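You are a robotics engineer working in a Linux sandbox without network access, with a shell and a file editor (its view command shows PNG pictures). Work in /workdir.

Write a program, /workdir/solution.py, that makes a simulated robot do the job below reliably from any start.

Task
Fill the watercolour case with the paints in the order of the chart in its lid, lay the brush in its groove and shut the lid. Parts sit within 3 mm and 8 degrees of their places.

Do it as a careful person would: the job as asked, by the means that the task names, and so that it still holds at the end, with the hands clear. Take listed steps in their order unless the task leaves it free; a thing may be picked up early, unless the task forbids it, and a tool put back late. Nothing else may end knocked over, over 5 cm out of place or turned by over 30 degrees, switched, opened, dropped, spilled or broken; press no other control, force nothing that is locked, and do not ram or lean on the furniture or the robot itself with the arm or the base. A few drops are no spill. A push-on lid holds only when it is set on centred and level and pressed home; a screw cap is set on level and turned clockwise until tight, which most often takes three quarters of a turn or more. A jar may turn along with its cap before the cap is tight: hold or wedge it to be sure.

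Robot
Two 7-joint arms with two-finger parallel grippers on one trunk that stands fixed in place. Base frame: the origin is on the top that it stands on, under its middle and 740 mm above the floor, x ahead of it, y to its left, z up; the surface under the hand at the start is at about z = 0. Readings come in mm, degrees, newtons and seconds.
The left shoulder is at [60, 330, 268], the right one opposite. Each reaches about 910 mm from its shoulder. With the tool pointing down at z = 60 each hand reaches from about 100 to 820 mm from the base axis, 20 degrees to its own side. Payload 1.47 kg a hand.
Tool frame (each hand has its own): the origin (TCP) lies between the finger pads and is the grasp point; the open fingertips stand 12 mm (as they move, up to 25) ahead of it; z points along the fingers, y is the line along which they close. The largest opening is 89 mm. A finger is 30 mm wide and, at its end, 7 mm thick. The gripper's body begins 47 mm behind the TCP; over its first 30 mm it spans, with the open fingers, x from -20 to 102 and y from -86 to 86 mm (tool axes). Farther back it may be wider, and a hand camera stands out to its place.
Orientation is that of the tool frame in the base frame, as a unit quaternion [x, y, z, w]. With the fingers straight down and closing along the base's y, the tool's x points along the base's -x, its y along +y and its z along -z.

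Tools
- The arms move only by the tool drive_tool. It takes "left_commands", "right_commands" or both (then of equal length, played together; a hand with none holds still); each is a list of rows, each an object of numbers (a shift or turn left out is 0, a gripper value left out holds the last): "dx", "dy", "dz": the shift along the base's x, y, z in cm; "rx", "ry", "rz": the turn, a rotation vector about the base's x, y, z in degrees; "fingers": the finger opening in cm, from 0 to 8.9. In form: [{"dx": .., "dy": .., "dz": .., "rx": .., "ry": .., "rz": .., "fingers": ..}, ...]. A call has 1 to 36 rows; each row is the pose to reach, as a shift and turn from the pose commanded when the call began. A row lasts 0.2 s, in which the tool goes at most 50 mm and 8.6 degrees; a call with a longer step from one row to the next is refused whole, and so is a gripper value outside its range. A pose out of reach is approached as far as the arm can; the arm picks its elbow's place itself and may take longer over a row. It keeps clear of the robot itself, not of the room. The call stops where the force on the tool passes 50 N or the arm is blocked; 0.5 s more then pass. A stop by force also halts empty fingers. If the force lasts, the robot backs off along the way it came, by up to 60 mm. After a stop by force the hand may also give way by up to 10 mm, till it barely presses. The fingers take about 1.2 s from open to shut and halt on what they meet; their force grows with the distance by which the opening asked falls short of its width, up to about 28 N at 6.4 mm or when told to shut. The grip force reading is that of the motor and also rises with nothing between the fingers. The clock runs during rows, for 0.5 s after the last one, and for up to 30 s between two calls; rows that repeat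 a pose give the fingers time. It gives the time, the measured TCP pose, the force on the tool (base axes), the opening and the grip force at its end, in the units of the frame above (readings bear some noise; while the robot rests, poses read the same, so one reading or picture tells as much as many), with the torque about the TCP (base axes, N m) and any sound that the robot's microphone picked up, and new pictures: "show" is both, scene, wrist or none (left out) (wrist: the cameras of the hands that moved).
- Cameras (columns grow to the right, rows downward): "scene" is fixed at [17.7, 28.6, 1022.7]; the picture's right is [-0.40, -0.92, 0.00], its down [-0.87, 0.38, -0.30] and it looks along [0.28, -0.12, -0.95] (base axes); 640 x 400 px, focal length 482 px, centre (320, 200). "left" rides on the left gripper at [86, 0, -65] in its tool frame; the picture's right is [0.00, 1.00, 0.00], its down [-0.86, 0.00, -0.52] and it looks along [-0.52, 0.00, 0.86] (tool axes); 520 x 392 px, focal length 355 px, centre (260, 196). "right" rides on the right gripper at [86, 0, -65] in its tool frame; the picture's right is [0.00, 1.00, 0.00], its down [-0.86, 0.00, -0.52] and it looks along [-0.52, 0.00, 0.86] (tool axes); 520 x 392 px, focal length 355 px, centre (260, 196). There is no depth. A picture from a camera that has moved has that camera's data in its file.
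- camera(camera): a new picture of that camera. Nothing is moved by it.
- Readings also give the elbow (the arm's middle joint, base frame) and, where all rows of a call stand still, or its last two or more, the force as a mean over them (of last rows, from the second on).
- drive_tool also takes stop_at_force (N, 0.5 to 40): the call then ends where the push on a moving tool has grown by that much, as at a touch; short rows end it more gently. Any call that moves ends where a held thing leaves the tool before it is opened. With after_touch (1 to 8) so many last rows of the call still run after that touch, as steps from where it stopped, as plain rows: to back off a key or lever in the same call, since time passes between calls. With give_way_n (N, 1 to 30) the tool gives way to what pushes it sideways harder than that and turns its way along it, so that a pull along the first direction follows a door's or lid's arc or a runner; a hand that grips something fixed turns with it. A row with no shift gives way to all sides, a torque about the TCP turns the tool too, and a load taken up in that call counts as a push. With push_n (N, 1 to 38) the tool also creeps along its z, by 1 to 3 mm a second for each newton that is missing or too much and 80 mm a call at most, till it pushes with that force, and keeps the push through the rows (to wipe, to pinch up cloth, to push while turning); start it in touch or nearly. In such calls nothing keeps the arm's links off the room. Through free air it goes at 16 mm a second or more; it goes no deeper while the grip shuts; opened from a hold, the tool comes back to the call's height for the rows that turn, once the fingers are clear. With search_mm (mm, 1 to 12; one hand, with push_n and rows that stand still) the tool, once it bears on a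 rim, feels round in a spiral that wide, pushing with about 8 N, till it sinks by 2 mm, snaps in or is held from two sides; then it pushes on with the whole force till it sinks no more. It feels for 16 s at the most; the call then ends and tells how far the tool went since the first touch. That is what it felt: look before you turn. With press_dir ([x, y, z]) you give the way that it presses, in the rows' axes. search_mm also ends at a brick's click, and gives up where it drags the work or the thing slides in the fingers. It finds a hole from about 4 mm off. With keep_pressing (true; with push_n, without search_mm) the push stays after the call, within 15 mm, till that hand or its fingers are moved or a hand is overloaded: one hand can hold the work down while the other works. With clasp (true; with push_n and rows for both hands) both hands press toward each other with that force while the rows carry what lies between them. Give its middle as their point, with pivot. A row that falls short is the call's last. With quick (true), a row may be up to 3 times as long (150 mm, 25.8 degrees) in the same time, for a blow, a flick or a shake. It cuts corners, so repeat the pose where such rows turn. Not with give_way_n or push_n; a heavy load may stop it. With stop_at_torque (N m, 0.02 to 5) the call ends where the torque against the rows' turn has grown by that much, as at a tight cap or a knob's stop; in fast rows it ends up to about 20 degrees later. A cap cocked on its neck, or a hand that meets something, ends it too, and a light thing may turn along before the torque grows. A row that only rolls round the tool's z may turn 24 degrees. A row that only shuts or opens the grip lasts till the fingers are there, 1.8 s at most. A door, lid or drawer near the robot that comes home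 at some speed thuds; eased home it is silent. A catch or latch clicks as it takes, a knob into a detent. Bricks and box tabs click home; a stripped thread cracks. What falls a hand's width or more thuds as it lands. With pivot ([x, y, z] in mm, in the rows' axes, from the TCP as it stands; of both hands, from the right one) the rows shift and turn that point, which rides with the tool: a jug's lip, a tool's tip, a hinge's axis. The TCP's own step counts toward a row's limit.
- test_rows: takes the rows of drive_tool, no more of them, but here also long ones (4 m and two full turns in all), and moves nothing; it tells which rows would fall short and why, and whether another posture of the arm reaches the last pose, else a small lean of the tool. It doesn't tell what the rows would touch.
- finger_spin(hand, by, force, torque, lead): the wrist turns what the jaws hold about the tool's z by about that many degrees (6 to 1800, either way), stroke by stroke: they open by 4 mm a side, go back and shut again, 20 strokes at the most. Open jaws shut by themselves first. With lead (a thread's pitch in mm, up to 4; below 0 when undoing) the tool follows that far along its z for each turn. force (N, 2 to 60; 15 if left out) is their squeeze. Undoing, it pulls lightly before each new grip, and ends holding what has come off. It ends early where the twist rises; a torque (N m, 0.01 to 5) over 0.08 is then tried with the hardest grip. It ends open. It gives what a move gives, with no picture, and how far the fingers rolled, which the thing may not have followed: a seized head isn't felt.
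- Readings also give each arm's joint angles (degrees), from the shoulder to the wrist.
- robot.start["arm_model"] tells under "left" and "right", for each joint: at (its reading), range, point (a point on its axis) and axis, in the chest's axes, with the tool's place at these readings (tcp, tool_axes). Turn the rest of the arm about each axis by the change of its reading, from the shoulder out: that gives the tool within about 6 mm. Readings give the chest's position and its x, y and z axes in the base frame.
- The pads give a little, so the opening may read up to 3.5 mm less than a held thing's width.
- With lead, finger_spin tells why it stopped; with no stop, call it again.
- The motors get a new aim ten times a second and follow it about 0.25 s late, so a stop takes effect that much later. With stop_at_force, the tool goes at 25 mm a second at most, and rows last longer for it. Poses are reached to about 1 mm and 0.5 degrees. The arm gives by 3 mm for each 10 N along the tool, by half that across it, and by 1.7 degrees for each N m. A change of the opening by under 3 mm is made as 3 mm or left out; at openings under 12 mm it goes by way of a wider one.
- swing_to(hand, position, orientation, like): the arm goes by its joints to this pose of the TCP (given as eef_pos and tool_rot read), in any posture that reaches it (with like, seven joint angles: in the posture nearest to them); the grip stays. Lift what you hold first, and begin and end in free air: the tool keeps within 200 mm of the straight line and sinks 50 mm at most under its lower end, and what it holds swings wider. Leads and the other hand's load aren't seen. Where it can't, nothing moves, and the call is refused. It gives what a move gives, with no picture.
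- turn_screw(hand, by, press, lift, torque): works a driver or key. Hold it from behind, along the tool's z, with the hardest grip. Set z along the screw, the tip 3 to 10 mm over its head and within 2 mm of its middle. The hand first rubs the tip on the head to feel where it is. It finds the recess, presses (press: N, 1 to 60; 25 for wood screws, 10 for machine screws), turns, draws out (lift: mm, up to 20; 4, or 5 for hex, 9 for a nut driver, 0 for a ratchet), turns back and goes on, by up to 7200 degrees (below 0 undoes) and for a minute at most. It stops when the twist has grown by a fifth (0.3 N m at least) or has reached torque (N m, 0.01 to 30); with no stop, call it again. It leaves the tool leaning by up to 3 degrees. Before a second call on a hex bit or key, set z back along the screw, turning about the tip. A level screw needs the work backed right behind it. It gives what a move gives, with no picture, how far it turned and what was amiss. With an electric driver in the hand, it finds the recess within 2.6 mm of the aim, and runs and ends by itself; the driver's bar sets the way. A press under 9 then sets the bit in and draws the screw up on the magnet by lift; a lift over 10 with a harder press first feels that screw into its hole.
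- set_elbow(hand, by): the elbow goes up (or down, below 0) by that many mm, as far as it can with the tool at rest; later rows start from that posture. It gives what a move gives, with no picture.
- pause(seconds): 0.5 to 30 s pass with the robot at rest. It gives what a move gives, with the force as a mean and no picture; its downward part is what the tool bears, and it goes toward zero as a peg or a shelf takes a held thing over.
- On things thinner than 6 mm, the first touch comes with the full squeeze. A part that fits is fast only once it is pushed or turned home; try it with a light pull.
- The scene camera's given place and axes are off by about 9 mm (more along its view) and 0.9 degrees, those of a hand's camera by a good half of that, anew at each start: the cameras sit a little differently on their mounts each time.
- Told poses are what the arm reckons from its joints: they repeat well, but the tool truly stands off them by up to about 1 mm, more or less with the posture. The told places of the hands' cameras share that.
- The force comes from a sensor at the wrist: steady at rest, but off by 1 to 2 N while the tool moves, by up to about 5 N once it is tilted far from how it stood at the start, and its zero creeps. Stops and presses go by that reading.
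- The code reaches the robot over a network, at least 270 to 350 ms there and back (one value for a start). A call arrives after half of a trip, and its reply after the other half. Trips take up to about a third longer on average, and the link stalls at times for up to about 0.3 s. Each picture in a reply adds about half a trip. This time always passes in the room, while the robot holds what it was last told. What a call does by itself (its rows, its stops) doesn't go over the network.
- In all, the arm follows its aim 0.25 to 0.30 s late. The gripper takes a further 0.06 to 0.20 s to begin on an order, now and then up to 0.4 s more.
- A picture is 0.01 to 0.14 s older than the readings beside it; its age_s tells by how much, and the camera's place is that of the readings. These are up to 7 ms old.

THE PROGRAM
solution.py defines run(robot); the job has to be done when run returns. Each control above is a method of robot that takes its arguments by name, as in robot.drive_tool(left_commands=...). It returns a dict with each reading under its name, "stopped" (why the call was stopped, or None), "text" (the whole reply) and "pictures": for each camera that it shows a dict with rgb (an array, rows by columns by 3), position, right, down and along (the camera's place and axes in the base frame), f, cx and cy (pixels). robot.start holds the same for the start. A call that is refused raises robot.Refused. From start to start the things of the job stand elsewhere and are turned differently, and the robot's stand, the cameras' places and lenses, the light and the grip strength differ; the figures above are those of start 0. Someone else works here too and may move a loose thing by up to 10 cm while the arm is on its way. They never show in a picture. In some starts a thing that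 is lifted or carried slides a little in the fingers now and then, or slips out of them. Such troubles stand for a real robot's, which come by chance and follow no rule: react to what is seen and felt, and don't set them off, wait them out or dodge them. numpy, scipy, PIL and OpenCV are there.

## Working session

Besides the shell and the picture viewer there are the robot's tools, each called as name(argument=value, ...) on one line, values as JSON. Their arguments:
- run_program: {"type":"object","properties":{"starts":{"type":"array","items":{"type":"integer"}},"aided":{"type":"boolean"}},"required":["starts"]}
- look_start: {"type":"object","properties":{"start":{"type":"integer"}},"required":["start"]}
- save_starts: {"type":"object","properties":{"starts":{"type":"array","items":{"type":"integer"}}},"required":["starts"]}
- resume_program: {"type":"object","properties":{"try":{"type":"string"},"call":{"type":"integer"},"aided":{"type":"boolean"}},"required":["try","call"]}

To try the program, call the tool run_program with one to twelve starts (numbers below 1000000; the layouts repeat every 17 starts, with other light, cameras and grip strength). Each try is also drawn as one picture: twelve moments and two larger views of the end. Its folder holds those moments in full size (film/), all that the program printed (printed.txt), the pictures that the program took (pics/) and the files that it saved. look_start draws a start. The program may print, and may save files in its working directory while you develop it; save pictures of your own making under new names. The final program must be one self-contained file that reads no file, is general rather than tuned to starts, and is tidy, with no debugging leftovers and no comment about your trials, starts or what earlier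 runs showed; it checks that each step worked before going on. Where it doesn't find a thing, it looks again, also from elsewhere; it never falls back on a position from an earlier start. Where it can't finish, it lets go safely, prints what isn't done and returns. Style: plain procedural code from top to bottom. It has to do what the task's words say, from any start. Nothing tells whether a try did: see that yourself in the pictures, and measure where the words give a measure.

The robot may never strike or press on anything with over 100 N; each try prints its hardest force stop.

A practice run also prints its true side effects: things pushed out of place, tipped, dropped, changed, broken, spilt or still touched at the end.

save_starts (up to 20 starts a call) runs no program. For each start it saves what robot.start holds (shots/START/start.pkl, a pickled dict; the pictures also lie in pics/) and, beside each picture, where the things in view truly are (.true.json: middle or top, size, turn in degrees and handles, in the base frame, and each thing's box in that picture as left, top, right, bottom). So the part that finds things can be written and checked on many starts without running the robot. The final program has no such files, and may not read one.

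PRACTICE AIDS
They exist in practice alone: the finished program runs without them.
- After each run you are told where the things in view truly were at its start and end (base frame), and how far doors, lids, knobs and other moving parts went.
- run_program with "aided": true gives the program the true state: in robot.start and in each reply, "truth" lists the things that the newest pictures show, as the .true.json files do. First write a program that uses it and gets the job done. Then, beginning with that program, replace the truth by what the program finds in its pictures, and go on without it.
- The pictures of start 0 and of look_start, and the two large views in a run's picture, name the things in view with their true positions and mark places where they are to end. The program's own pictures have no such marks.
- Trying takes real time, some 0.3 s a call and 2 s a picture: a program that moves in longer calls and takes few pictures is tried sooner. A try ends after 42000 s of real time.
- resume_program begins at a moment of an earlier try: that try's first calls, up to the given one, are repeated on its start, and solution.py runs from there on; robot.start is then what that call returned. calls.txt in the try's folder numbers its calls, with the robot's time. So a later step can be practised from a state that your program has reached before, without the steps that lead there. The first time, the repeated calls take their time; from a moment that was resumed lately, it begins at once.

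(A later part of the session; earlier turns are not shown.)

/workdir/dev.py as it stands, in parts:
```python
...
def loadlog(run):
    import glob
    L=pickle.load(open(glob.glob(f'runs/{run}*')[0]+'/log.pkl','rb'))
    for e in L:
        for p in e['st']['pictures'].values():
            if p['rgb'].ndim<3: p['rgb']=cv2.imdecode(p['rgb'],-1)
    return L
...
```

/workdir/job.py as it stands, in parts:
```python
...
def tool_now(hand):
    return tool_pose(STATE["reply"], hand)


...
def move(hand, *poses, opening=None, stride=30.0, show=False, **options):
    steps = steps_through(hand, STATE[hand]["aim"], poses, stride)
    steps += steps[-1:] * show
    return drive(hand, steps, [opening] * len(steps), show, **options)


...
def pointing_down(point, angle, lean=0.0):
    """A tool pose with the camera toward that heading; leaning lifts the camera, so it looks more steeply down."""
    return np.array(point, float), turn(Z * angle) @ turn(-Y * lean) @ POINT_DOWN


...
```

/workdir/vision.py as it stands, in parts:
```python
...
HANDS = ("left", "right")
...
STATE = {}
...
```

View /workdir/v/a.png

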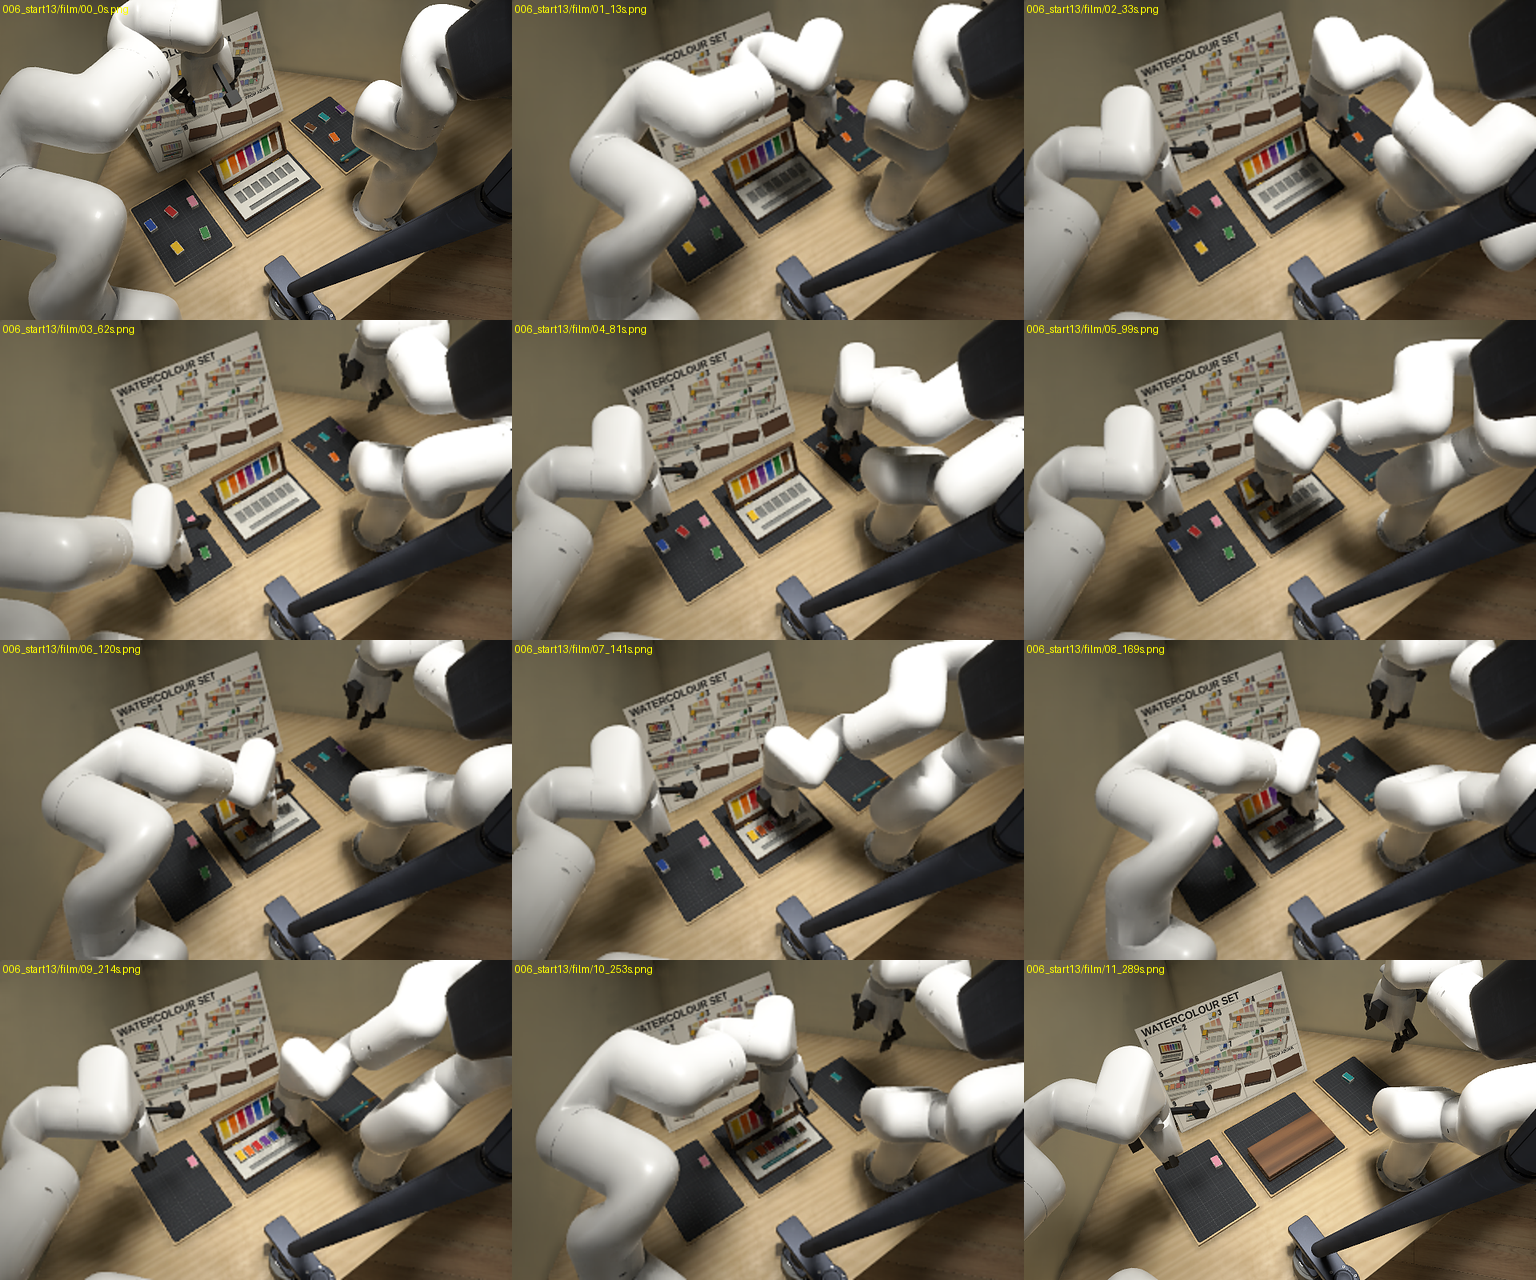

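resume_program(try="006_start13", call=19, aided=true)

```text
start 13: the program ran to its end; ended at 59 s after 1 calls; force stops 0; side effects: none; picture: runs/008_start13/film.png
truly, at the start (base frame, mm): watercolour case middle [272.0, -134.0, 17.0], turned -90.0 degrees; yellow paint block middle [256.0, 146.0, 17.0], turned -84.0 degrees; orange paint block middle [293.0, -386.0, 17.0], turned -100.0 degrees; red paint block middle [351.0, 111.0, 17.0], turned -76.0 degrees; purple paint block middle [362.0, -474.0, 17.0], turned -91.0 degrees; blue paint block middle [346.0, 171.0, 17.0], turned -85.0 degrees; green paint block middle [251.0, 71.0, 17.0], turned -102.0 degrees; brown paint block middle [361.0, -355.0, 17.0], turned -74.0 degrees; travel brush middle [223.0, -420.0, 23.0], turned -88.0 degrees; watercolour case lid middle [353.0, -134.0, 68.0], turned to 112.0 degrees (shut 0.0, open 112.0); leaflet middle [573.0, -133.0, 133.0], turned -92.0 degrees; pink paint block middle [346.0, 52.0, 17.0], turned -93.0 degrees; black craft board middle [307.0, -134.0, 5.0], turned -90.0 degrees; black craft board middle [306.0, 111.0, 5.0], turned -90.0 degrees; black craft board middle [309.0, -416.0, 11.0], turned -87.0 degrees; teal paint block middle [368.0, -412.0, 17.0], turned -81.0 degrees
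truly, at the end (base frame, mm): watercolour case middle [272.0, -134.0, 17.0], turned -90.0 degrees; yellow paint block middle [256.0, 146.0, 17.0], turned -84.0 degrees; orange paint block middle [293.0, -386.0, 17.0], turned -100.0 degrees; red paint block middle [351.0, 111.0, 17.0], turned -76.0 degrees; purple paint block middle [362.0, -474.0, 17.0], turned -91.0 degrees; blue paint block middle [346.0, 171.0, 17.0], turned -85.0 degrees; green paint block middle [251.0, 71.0, 17.0], turned -102.0 degrees; brown paint block middle [361.0, -355.0, 17.0], turned -74.0 degrees; travel brush middle [223.0, -420.0, 23.0], turned -88.0 degrees; teal paint block middle [368.0, -412.0, 17.0], turned -81.0 degrees; black craft board middle [309.0, -416.0, 11.0], turned -87.0 degrees; black craft board middle [306.0, 111.0, 5.0], turned -90.0 degrees; pink paint block middle [346.0, 52.0, 17.0], turned -93.0 degrees; watercolour case lid middle [353.0, -134.0, 68.0], turned to 112.0 degrees (shut 0.0, open 112.0); black craft board middle [307.0, -134.0, 5.0], turned -90.0 degrees; leaflet middle [573.0, -133.0, 133.0], turned -92.0 degrees
truly, parts that move: watercolour case lid turns from 0 (shut) to 112 (open) degrees: 112 at the start, 112 to 112 on the way, 112 at the end
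```

resume_program(try="006_start13", call=94, aided=true)

```text
start 13: the program ran to its end; ended at 219 s after 1 calls; force stops 0; side effects: none; picture: runs/009_start13/film.png
truly, at the start (base frame, mm): watercolour case middle [272.0, -134.0, 17.0], turned -90.0 degrees; yellow paint block middle [256.0, 146.0, 17.0], turned -84.0 degrees; orange paint block middle [293.0, -386.0, 17.0], turned -100.0 degrees; red paint block middle [351.0, 111.0, 17.0], turned -76.0 degrees; purple paint block middle [362.0, -474.0, 17.0], turned -91.0 degrees; blue paint block middle [346.0, 171.0, 17.0], turned -85.0 degrees; green paint block middle [251.0, 71.0, 17.0], turned -102.0 degrees; brown paint block middle [361.0, -355.0, 17.0], turned -74.0 degrees; travel brush middle [223.0, -420.0, 23.0], turned -88.0 degrees; watercolour case lid middle [353.0, -134.0, 68.0], turned to 112.0 degrees (shut 0.0, open 112.0); leaflet middle [573.0, -133.0, 133.0], turned -92.0 degrees; pink paint block middle [346.0, 52.0, 17.0], turned -93.0 degrees; black craft board middle [307.0, -134.0, 5.0], turned -90.0 degrees; black craft board middle [306.0, 111.0, 5.0], turned -90.0 degrees; black craft board middle [309.0, -416.0, 11.0], turned -87.0 degrees; teal paint block middle [368.0, -412.0, 17.0], turned -81.0 degrees
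truly, at the end (base frame, mm): watercolour case middle [272.0, -134.0, 17.0], turned -90.0 degrees; yellow paint block middle [283.0, -57.0, 27.0], turned -90.0 degrees; orange paint block middle [283.0, -83.0, 27.0], turned -90.0 degrees; red paint block middle [283.0, -109.0, 27.0], turned -90.0 degrees; purple paint block middle [283.0, -134.0, 27.0], turned -90.0 degrees; blue paint block middle [283.0, -160.0, 27.0], turned -90.0 degrees; green paint block middle [283.0, -186.0, 27.0], turned -90.0 degrees; brown paint block middle [283.0, -212.0, 27.0], turned -90.0 degrees; travel brush middle [223.0, -420.0, 23.0], turned -88.0 degrees; watercolour case lid middle [353.0, -134.0, 68.0], turned to 112.0 degrees (shut 0.0, open 112.0); black craft board middle [307.0, -134.0, 5.0], turned -90.0 degrees; black craft board middle [309.0, -416.0, 11.0], turned -87.0 degrees; black craft board middle [306.0, 111.0, 5.0], turned -90.0 degrees; pink paint block middle [346.0, 52.0, 17.0], turned -93.0 degrees; leaflet middle [573.0, -133.0, 133.0], turned -92.0 degrees
truly, parts that move: watercolour case lid turns from 0 (shut) to 112 (open) degrees: 112 at the start, 112 to 112 on the way, 112 at the end
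```

```bash
cd /workdir; grep " pic " runs/006_start13/log.txt | grep "\[(" | cut -c1-330; sed -n 94,125p runs/006_start13/calls.txt | tr '\n' ';'; echo; grep -n "vane" -r runs/006_start13/*.txt shots/13 -l
```

```text
   0.0    pic 0 call 1 ['scene'] [('case', [272.0, -134.0, 17.0], -90.0, 0), ('yellow', [256.0, 146.0, 17.0], -84.0, 0), ('orange', [293.0, -386.0, 17.0], -100.0, 0), ('red', [351.0, 111.0, 17.0], -76.0, 0), ('purple', [362.0, -474.0, 17.0], -91.0, 0), ('blue', [346.0, 171.0, 17.0], -85.0, 0), ('green', [251.0, 71.0, 17.0], -102
  65.9    pic 15 call 25 ['left'] [('yellow', [283.0, -57.0, 45.0], -91.0, 1)]
  74.1    pic 16 call 29 ['left'] [('yellow', [283.0, -57.0, 27.0], -90.0, 0)]
  87.9    pic 19 call 36 ['right'] [('orange', [283.0, -82.0, 45.0], -90.0, 0)]
  97.4    pic 20 call 40 ['right'] [('orange', [283.0, -83.0, 27.0], -90.0, 0)]
 112.1    pic 23 call 47 ['left'] [('red', [282.0, -109.0, 45.0], -90.0, 1)]
 121.4    pic 24 call 51 ['left'] [('red', [283.0, -109.0, 27.0], -90.0, 0)]
 135.6    pic 27 call 58 ['right'] [('purple', [283.0, -134.0, 46.0], -90.0, 1)]
 145.7    pic 28 call 62 ['right'] [('purple', [283.0, -134.0, 27.0], -90.0, 0)]
 160.0    pic 31 call 69 ['left'] [('blue', [282.0, -160.0, 44.0], -90.0, 1)]
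 170.3    pic 32 call 73 ['left'] [('blue', [283.0, -160.0, 27.0], -90.0, 0)]
 182.5    pic 35 call 79 ['left'] [('green', [284.0, -186.0, 44.0], -90.0, 1)]
 191.6    pic 36 call 83 ['left'] [('green', [283.0, -186.0, 27.0], -90.0, 0)]
 206.7    pic 39 call 90 ['right'] [('brown', [283.0, -212.0, 46.0], -90.0, 1)]
 215.8    pic 40 call 94 ['right'] [('brown', [283.0, -212.0, 27.0], -90.0, 0)]
 228.3    pic 43 call 100 ['right'] [('brush', [241.0, -133.0, 46.0], -91.0, 16)]
 239.8    pic 44 call 106 ['right'] [('brush', [241.0, -133.0, 25.0], -90.0, 15)]
 283.1    pic 47 call 118 ['left'] [('lid', [272.0, -134.0, 37.0], -0.0, None)]
94 217.3 s drive_tool;95 220.8 s drive_tool;96 223.1 s drive_tool;97 224.7 s drive_tool;98 226.7 s drive_tool;99 228.3 s drive_tool;100 232.1 s drive_tool;101 233.3 s drive_tool;102 235.9 s drive_tool;103 237.0 s drive_tool;104 238.5 s drive_tool;105 239.8 s drive_tool;106 244.5 s drive_tool;107 249.4 s drive_tool;108 253.4 s drive_tool;109 258.3 s drive_tool;110 261.2 s drive_tool;111 261.5 s test_rows;112 264.1 s drive_tool;113 272.8 s drive_tool;114 275.6 s drive_tool;115 277.1 s drive_tool;116 279.1 s drive_tool;117 283.1 s drive_tool;118 284.6 s drive_tool;119 288.2 s drive_tool;120 289.2 s drive_tool;
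```

resume_program(try="006_start13", call=110, aided=true)

```text
start 13: the program ran to its end; ended at 263 s after 1 calls; force stops 0; side effects: none; picture: runs/010_start13/film.png
truly, at the start (base frame, mm): watercolour case middle [272.0, -134.0, 17.0], turned -90.0 degrees; yellow paint block middle [256.0, 146.0, 17.0], turned -84.0 degrees; orange paint block middle [293.0, -386.0, 17.0], turned -100.0 degrees; red paint block middle [351.0, 111.0, 17.0], turned -76.0 degrees; purple paint block middle [362.0, -474.0, 17.0], turned -91.0 degrees; blue paint block middle [346.0, 171.0, 17.0], turned -85.0 degrees; green paint block middle [251.0, 71.0, 17.0], turned -102.0 degrees; brown paint block middle [361.0, -355.0, 17.0], turned -74.0 degrees; travel brush middle [223.0, -420.0, 23.0], turned -88.0 degrees; watercolour case lid middle [353.0, -134.0, 68.0], turned to 112.0 degrees (shut 0.0, open 112.0); leaflet middle [573.0, -133.0, 133.0], turned -92.0 degrees; pink paint block middle [346.0, 52.0, 17.0], turned -93.0 degrees; black craft board middle [307.0, -134.0, 5.0], turned -90.0 degrees; black craft board middle [306.0, 111.0, 5.0], turned -90.0 degrees; black craft board middle [309.0, -416.0, 11.0], turned -87.0 degrees; teal paint block middle [368.0, -412.0, 17.0], turned -81.0 degrees
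truly, at the end (base frame, mm): watercolour case middle [272.0, -134.0, 17.0], turned -90.0 degrees; yellow paint block middle [283.0, -57.0, 27.0], turned -90.0 degrees; orange paint block middle [283.0, -83.0, 27.0], turned -90.0 degrees; red paint block middle [283.0, -109.0, 27.0], turned -90.0 degrees; purple paint block middle [283.0, -134.0, 27.0], turned -90.0 degrees; blue paint block middle [283.0, -160.0, 27.0], turned -90.0 degrees; green paint block middle [283.0, -186.0, 27.0], turned -90.0 degrees; brown paint block middle [283.0, -212.0, 27.0], turned -90.0 degrees; travel brush middle [241.0, -133.0, 25.0], turned -90.0 degrees; watercolour case lid middle [353.0, -134.0, 68.0], turned to 112.0 degrees (shut 0.0, open 112.0); black craft board middle [307.0, -134.0, 5.0], turned -90.0 degrees; leaflet middle [573.0, -133.0, 133.0], turned -92.0 degrees; teal paint block middle [368.0, -412.0, 17.0], turned -81.0 degrees; black craft board middle [309.0, -416.0, 11.0], turned -87.0 degrees; pink paint block middle [346.0, 52.0, 17.0], turned -93.0 degrees; black craft board middle [306.0, 111.0, 5.0], turned -90.0 degrees
truly, parts that move: watercolour case lid turns from 0 (shut) to 112 (open) degrees: 112 at the start, 112 to 112 on the way, 112 at the end
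```

resume_program(try="006_start13", call=116, aided=true)

```text
start 13: the program ran to its end; ended at 281 s after 1 calls; force stops 0; side effects: none; picture: runs/011_start13/film.png
truly, at the start (base frame, mm): watercolour case middle [272.0, -134.0, 17.0], turned -90.0 degrees; yellow paint block middle [256.0, 146.0, 17.0], turned -84.0 degrees; orange paint block middle [293.0, -386.0, 17.0], turned -100.0 degrees; red paint block middle [351.0, 111.0, 17.0], turned -76.0 degrees; purple paint block middle [362.0, -474.0, 17.0], turned -91.0 degrees; blue paint block middle [346.0, 171.0, 17.0], turned -85.0 degrees; green paint block middle [251.0, 71.0, 17.0], turned -102.0 degrees; brown paint block middle [361.0, -355.0, 17.0], turned -74.0 degrees; travel brush middle [223.0, -420.0, 23.0], turned -88.0 degrees; watercolour case lid middle [353.0, -134.0, 68.0], turned to 112.0 degrees (shut 0.0, open 112.0); leaflet middle [573.0, -133.0, 133.0], turned -92.0 degrees; pink paint block middle [346.0, 52.0, 17.0], turned -93.0 degrees; black craft board middle [307.0, -134.0, 5.0], turned -90.0 degrees; black craft board middle [306.0, 111.0, 5.0], turned -90.0 degrees; black craft board middle [309.0, -416.0, 11.0], turned -87.0 degrees; teal paint block middle [368.0, -412.0, 17.0], turned -81.0 degrees
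truly, at the end (base frame, mm): watercolour case middle [272.0, -134.0, 17.0], turned -90.0 degrees; yellow paint block middle [283.0, -57.0, 27.0], turned -90.0 degrees; orange paint block middle [283.0, -83.0, 27.0], turned -90.0 degrees; red paint block middle [283.0, -109.0, 27.0], turned -90.0 degrees; purple paint block middle [283.0, -134.0, 27.0], turned -90.0 degrees; blue paint block middle [283.0, -160.0, 27.0], turned -90.0 degrees; green paint block middle [283.0, -186.0, 27.0], turned -90.0 degrees; brown paint block middle [283.0, -212.0, 27.0], turned -90.0 degrees; travel brush middle [241.0, -133.0, 25.0], turned -90.0 degrees; watercolour case lid middle [272.0, -134.0, 37.0], turned to -0.0 degrees (shut 0.0, open 112.0); black craft board middle [307.0, -134.0, 5.0], turned -90.0 degrees; teal paint block middle [368.0, -412.0, 17.0], turned -81.0 degrees; black craft board middle [309.0, -416.0, 11.0], turned -87.0 degrees; pink paint block middle [346.0, 52.0, 17.0], turned -93.0 degrees; black craft board middle [306.0, 111.0, 5.0], turned -90.0 degrees; leaflet middle [573.0, -133.0, 133.0], turned -92.0 degrees
truly, parts that move: watercolour case lid turns from 0 (shut) to 112 (open) degrees: 112 at the start, -0 to 112 on the way, -0 at the end
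```

resume_program(try="006_start13", call=118, aided=true)

```text
start 13: the program ran to its end; ended at 287 s after 1 calls; force stops 0; side effects: none; picture: runs/012_start13/film.png
truly, at the start (base frame, mm): watercolour case middle [272.0, -134.0, 17.0], turned -90.0 degrees; yellow paint block middle [256.0, 146.0, 17.0], turned -84.0 degrees; orange paint block middle [293.0, -386.0, 17.0], turned -100.0 degrees; red paint block middle [351.0, 111.0, 17.0], turned -76.0 degrees; purple paint block middle [362.0, -474.0, 17.0], turned -91.0 degrees; blue paint block middle [346.0, 171.0, 17.0], turned -85.0 degrees; green paint block middle [251.0, 71.0, 17.0], turned -102.0 degrees; brown paint block middle [361.0, -355.0, 17.0], turned -74.0 degrees; travel brush middle [223.0, -420.0, 23.0], turned -88.0 degrees; watercolour case lid middle [353.0, -134.0, 68.0], turned to 112.0 degrees (shut 0.0, open 112.0); leaflet middle [573.0, -133.0, 133.0], turned -92.0 degrees; pink paint block middle [346.0, 52.0, 17.0], turned -93.0 degrees; black craft board middle [307.0, -134.0, 5.0], turned -90.0 degrees; black craft board middle [306.0, 111.0, 5.0], turned -90.0 degrees; black craft board middle [309.0, -416.0, 11.0], turned -87.0 degrees; teal paint block middle [368.0, -412.0, 17.0], turned -81.0 degrees
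truly, at the end (base frame, mm): watercolour case middle [272.0, -134.0, 17.0], turned -90.0 degrees; watercolour case lid middle [272.0, -134.0, 37.0], turned to -0.0 degrees (shut 0.0, open 112.0); black craft board middle [307.0, -134.0, 5.0], turned -90.0 degrees; teal paint block middle [368.0, -412.0, 17.0], turned -81.0 degrees; black craft board middle [309.0, -416.0, 11.0], turned -87.0 degrees; pink paint block middle [346.0, 52.0, 17.0], turned -93.0 degrees; black craft board middle [306.0, 111.0, 5.0], turned -90.0 degrees; leaflet middle [573.0, -133.0, 133.0], turned -92.0 degrees
truly, parts that move: watercolour case lid turns from 0 (shut) to 112 (open) degrees: 112 at the start, -0 to 112 on the way, -0 at the end
```

resume_program(try="006_start13", call=120, aided=true)

```text
start 13: the program ran to its end; ended at 291 s after 1 calls; force stops 0; side effects: vane was changed; picture: runs/013_start13/film.png
truly, at the start (base frame, mm): watercolour case middle [272.0, -134.0, 17.0], turned -90.0 degrees; yellow paint block middle [256.0, 146.0, 17.0], turned -84.0 degrees; orange paint block middle [293.0, -386.0, 17.0], turned -100.0 degrees; red paint block middle [351.0, 111.0, 17.0], turned -76.0 degrees; purple paint block middle [362.0, -474.0, 17.0], turned -91.0 degrees; blue paint block middle [346.0, 171.0, 17.0], turned -85.0 degrees; green paint block middle [251.0, 71.0, 17.0], turned -102.0 degrees; brown paint block middle [361.0, -355.0, 17.0], turned -74.0 degrees; travel brush middle [223.0, -420.0, 23.0], turned -88.0 degrees; watercolour case lid middle [353.0, -134.0, 68.0], turned to 112.0 degrees (shut 0.0, open 112.0); leaflet middle [573.0, -133.0, 133.0], turned -92.0 degrees; pink paint block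 middle [346.0, 52.0, 17.0], turned -93.0 degrees; black craft board middle [307.0, -134.0, 5.0], turned -90.0 degrees; black craft board middle [306.0, 111.0, 5.0], turned -90.0 degrees; black craft board middle [309.0, -416.0, 11.0], turned -87.0 degrees; teal paint block middle [368.0, -412.0, 17.0], turned -81.0 degrees
truly, at the end (base frame, mm): watercolour case middle [272.0, -134.0, 17.0], turned -90.0 degrees; teal paint block middle [368.0, -412.0, 17.0], turned -81.0 degrees; black craft board middle [309.0, -416.0, 11.0], turned -87.0 degrees; black craft board middle [306.0, 111.0, 5.0], turned -90.0 degrees; pink paint block middle [346.0, 52.0, 17.0], turned -93.0 degrees; watercolour case lid middle [272.0, -134.0, 37.0], turned to -0.0 degrees (shut 0.0, open 112.0); black craft board middle [307.0, -134.0, 5.0], turned -90.0 degrees; leaflet middle [573.0, -133.0, 133.0], turned -92.0 degrees
truly, parts that move: watercolour case lid turns from 0 (shut) to 112 (open) degrees: 112 at the start, -0 to 112 on the way, -0 at the end
```

```bash
cd /workdir; cat > solution.py <<'E'
def run(robot):
    r = robot.pause(seconds=4.5)
    print(r["text"])
E
```

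```text
(no output)
```

resume_program(try="006_start13", call=118, aided=true)

```text
start 13: the program ran to its end; ended at 290 s after 1 calls; force stops 0; side effects: none; picture: runs/014_start13/film.png
truly, at the start (base frame, mm): watercolour case middle [272.0, -134.0, 17.0], turned -90.0 degrees; yellow paint block middle [256.0, 146.0, 17.0], turned -84.0 degrees; orange paint block middle [293.0, -386.0, 17.0], turned -100.0 degrees; red paint block middle [351.0, 111.0, 17.0], turned -76.0 degrees; purple paint block middle [362.0, -474.0, 17.0], turned -91.0 degrees; blue paint block middle [346.0, 171.0, 17.0], turned -85.0 degrees; green paint block middle [251.0, 71.0, 17.0], turned -102.0 degrees; brown paint block middle [361.0, -355.0, 17.0], turned -74.0 degrees; travel brush middle [223.0, -420.0, 23.0], turned -88.0 degrees; watercolour case lid middle [353.0, -134.0, 68.0], turned to 112.0 degrees (shut 0.0, open 112.0); leaflet middle [573.0, -133.0, 133.0], turned -92.0 degrees; pink paint block middle [346.0, 52.0, 17.0], turned -93.0 degrees; black craft board middle [307.0, -134.0, 5.0], turned -90.0 degrees; black craft board middle [306.0, 111.0, 5.0], turned -90.0 degrees; black craft board middle [309.0, -416.0, 11.0], turned -87.0 degrees; teal paint block middle [368.0, -412.0, 17.0], turned -81.0 degrees
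truly, at the end (base frame, mm): watercolour case middle [272.0, -134.0, 17.0], turned -90.0 degrees; watercolour case lid middle [272.0, -134.0, 37.0], turned to -0.0 degrees (shut 0.0, open 112.0); black craft board middle [307.0, -134.0, 5.0], turned -90.0 degrees; teal paint block middle [368.0, -412.0, 17.0], turned -81.0 degrees; black craft board middle [309.0, -416.0, 11.0], turned -87.0 degrees; pink paint block middle [346.0, 52.0, 17.0], turned -93.0 degrees; black craft board middle [306.0, 111.0, 5.0], turned -90.0 degrees; leaflet middle [573.0, -133.0, 133.0], turned -92.0 degrees
truly, parts that move: watercolour case lid turns from 0 (shut) to 112 (open) degrees: 112 at the start, -0 to 112 on the way, -0 at the end
t: 290.0
left_eef_pos: [244.4, -134.5, 127.2]
left_tool_rot: [-0.706, 0.708, 0.002, -0.001]
left_force: [-0.2, -0.1, -0.5]
left_mean force: [-0.24, -0.06, -0.51]
left_wrist_torque: [0.01, -0.02, 0.0]
left_width: 20.0
left_grip_force: 0.1
left_joint angles: [85.1, 13.3, -17.6, 118.5, 5.5, 49.0, -25.8]
left_elbow: [86.0, 215.2, 542.1]
right_eef_pos: [301.4, -435.0, 229.6]
right_tool_rot: [-0.705, 0.709, 0.001, -0.001]
right_force: [-0.4, 0.1, 0.3]
right_mean force: [-0.56, 0.1, 0.33]
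right_wrist_torque: [-0.03, -0.08, 0.0]
right_width: 88.8
right_grip_force: 0.1
right_joint angles: [-33.2, -43.3, 8.1, 152.4, 5.8, 70.8, 61.1]
right_elbow: [-73.2, -234.0, 517.0]
chest position: [0.2, 0.0, 268.1]
chest axes: [[1.0, 0.0, 0.0], [0.0, 1.0, 0.0], [0.0, 0.0, 1.0]]
```

resume_program(try="006_start13", call=119, aided=true)

```text
start 13: the program ran to its end; ended at 294 s after 1 calls; force stops 0; side effects: vane was changed; picture: runs/015_start13/film.png
truly, at the start (base frame, mm): watercolour case middle [272.0, -134.0, 17.0], turned -90.0 degrees; yellow paint block middle [256.0, 146.0, 17.0], turned -84.0 degrees; orange paint block middle [293.0, -386.0, 17.0], turned -100.0 degrees; red paint block middle [351.0, 111.0, 17.0], turned -76.0 degrees; purple paint block middle [362.0, -474.0, 17.0], turned -91.0 degrees; blue paint block middle [346.0, 171.0, 17.0], turned -85.0 degrees; green paint block middle [251.0, 71.0, 17.0], turned -102.0 degrees; brown paint block middle [361.0, -355.0, 17.0], turned -74.0 degrees; travel brush middle [223.0, -420.0, 23.0], turned -88.0 degrees; watercolour case lid middle [353.0, -134.0, 68.0], turned to 112.0 degrees (shut 0.0, open 112.0); leaflet middle [573.0, -133.0, 133.0], turned -92.0 degrees; pink paint block middle [346.0, 52.0, 17.0], turned -93.0 degrees; black craft board middle [307.0, -134.0, 5.0], turned -90.0 degrees; black craft board middle [306.0, 111.0, 5.0], turned -90.0 degrees; black craft board middle [309.0, -416.0, 11.0], turned -87.0 degrees; teal paint block middle [368.0, -412.0, 17.0], turned -81.0 degrees
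truly, at the end (base frame, mm): watercolour case middle [272.0, -134.0, 17.0], turned -90.0 degrees; teal paint block middle [368.0, -412.0, 17.0], turned -81.0 degrees; black craft board middle [309.0, -416.0, 11.0], turned -87.0 degrees; black craft board middle [306.0, 111.0, 5.0], turned -90.0 degrees; pink paint block middle [346.0, 52.0, 17.0], turned -93.0 degrees; watercolour case lid middle [272.0, -134.0, 37.0], turned to -0.0 degrees (shut 0.0, open 112.0); black craft board middle [307.0, -134.0, 5.0], turned -90.0 degrees; leaflet middle [573.0, -133.0, 133.0], turned -92.0 degrees
truly, parts that move: watercolour case lid turns from 0 (shut) to 112 (open) degrees: 112 at the start, -0 to 112 on the way, -0 at the end
t: 293.5
left_eef_pos: [302.7, 165.3, 229.6]
left_tool_rot: [-0.707, 0.707, -0.002, 0.001]
left_force: [-0.1, 0.3, -0.4]
left_mean force: [-0.01, 0.22, -0.36]
left_wrist_torque: [-0.05, 0.0, 0.0]
left_width: 20.0
left_grip_force: 0.0
left_joint angles: [67.9, -41.3, -28.2, 147.8, -19.4, 70.8, -37.5]
left_elbow: [22.9, 486.0, 519.0]
right_eef_pos: [301.5, -435.0, 229.6]
right_tool_rot: [-0.705, 0.709, 0.001, -0.001]
right_force: [-0.4, 0.1, 0.4]
right_mean force: [-0.54, 0.12, 0.36]
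right_wrist_torque: [-0.02, -0.07, -0.01]
right_width: 88.8
right_grip_force: 0.0
right_joint angles: [-33.2, -43.3, 8.1, 152.4, 5.8, 70.8, 61.1]
right_elbow: [-73.2, -234.0, 517.0]
chest position: [0.2, 0.0, 268.1]
chest axes: [[1.0, 0.0, 0.0], [0.0, 1.0, 0.0], [0.0, 0.0, 1.0]]
```

```bash
cd /workdir; python3 - <<'E'
from dev import *
L=loadlog('006_start13')
last=None
for e in L:
    s=e['st']
    if list(s['pictures'])[0]=='right' and s['left_elbow']!=last:
        last=s['left_elbow']; print(e['n'], s['left_eef_pos'], s['left_joint angles'], s['left_elbow'])
E
cat vision.py job.py > solution.py; cat >> solution.py <<'E'

def log(*a): pass
def run(robot):
    STATE.update(robot=robot, reply=robot.start)
    for hand in HANDS:
        STATE[hand] = {"aim": tool_now(hand)}
    move("right", pointing_down((250, -600, 300), -140))
    move("left", pointing_down((400, -50, 330), -100))
    for ang, lean in ((-100, -45), (-100, -70), (-60, -70), (-130, -70)):
        move("left", pointing_down((400, -50, 380), ang, lean), show=True)
        print(STATE["reply"]["left_joint angles"], STATE["reply"]["left_elbow"], STATE["reply"]["stopped"])
E
```

```text
8 [302.5, 165.9, 229.9] [46.8, -36.6, -11.0, 148.3, -6.7, 68.0, -49.5] [-24.1, 434.2, 533.9]
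18 [302.4, 165.0, 229.8] [46.6, -36.5, -10.7, 148.3, -6.7, 67.8, -49.4] [-24.0, 433.1, 534.0]
31 [301.9, 165.3, 229.9] [44.9, -36.3, -8.9, 148.2, -6.1, 68.0, -50.4] [-27.2, 429.1, 534.9]
36 [301.9, 165.3, 229.9] [44.9, -36.3, -8.9, 148.2, -6.1, 68.0, -50.4] [-27.1, 428.9, 535.0]
53 [302.4, 165.6, 229.6] [43.4, -36.1, -7.9, 148.3, -5.0, 67.8, -51.0] [-30.0, 425.0, 535.0]
85 [301.8, 166.1, 229.8] [45.0, -36.2, -9.5, 148.2, -5.7, 68.1, -50.4] [-26.9, 428.9, 534.9]
```

run_program(starts=[13], aided=true)

```text
start 13: the program ran to its end; ended at 13 s after 6 calls; force stops 0; side effects: none; picture: runs/016_start13/film.png
truly, at the start (base frame, mm): watercolour case middle [272.0, -134.0, 17.0], turned -90.0 degrees; yellow paint block middle [256.0, 146.0, 17.0], turned -84.0 degrees; orange paint block middle [293.0, -386.0, 17.0], turned -100.0 degrees; red paint block middle [351.0, 111.0, 17.0], turned -76.0 degrees; purple paint block middle [362.0, -474.0, 17.0], turned -91.0 degrees; blue paint block middle [346.0, 171.0, 17.0], turned -85.0 degrees; green paint block middle [251.0, 71.0, 17.0], turned -102.0 degrees; brown paint block middle [361.0, -355.0, 17.0], turned -74.0 degrees; travel brush middle [223.0, -420.0, 23.0], turned -88.0 degrees; watercolour case lid middle [353.0, -134.0, 68.0], turned to 112.0 degrees (shut 0.0, open 112.0); leaflet middle [573.0, -133.0, 133.0], turned -92.0 degrees; pink paint block middle [346.0, 52.0, 17.0], turned -93.0 degrees; black craft board middle [307.0, -134.0, 5.0], turned -90.0 degrees; black craft board middle [306.0, 111.0, 5.0], turned -90.0 degrees; black craft board middle [309.0, -416.0, 11.0], turned -87.0 degrees; teal paint block middle [368.0, -412.0, 17.0], turned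 -81.0 degrees
truly, at the end (base frame, mm): watercolour case middle [272.0, -134.0, 17.0], turned -90.0 degrees; yellow paint block middle [256.0, 146.0, 17.0], turned -84.0 degrees; orange paint block middle [293.0, -386.0, 17.0], turned -100.0 degrees; purple paint block middle [362.0, -474.0, 17.0], turned -91.0 degrees; green paint block middle [251.0, 71.0, 17.0], turned -102.0 degrees; brown paint block middle [361.0, -355.0, 17.0], turned -74.0 degrees; travel brush middle [223.0, -420.0, 23.0], turned -88.0 degrees; watercolour case lid middle [353.0, -134.0, 68.0], turned to 112.0 degrees (shut 0.0, open 112.0); leaflet middle [573.0, -133.0, 133.0], turned -92.0 degrees; black craft board middle [309.0, -416.0, 11.0], turned -87.0 degrees; teal paint block middle [368.0, -412.0, 17.0], turned -81.0 degrees; black craft board middle [307.0, -134.0, 5.0], turned -90.0 degrees; black craft board middle [306.0, 111.0, 5.0], turned -90.0 degrees
truly, parts that move: watercolour case lid turns from 0 (shut) to 112 (open) degrees: 112 at the start, 112 to 112 on the way, 112 at the end
[64.6, 51.7, -3.3, 21.8, -36.5, 138.2, -59.4] [175.1, 94.1, 409.2] None
[66.0, 52.9, -5.9, 21.8, -37.6, 139.0, -61.3] [173.0, 90.0, 402.9] None
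[66.0, 52.8, -5.8, 21.8, -37.6, 139.0, -61.2] [173.0, 90.0, 402.9] None
[74.8, 25.8, -1.3, 79.2, -59.3, 114.5, -62.0] [107.0, 162.0, 508.8] None
```

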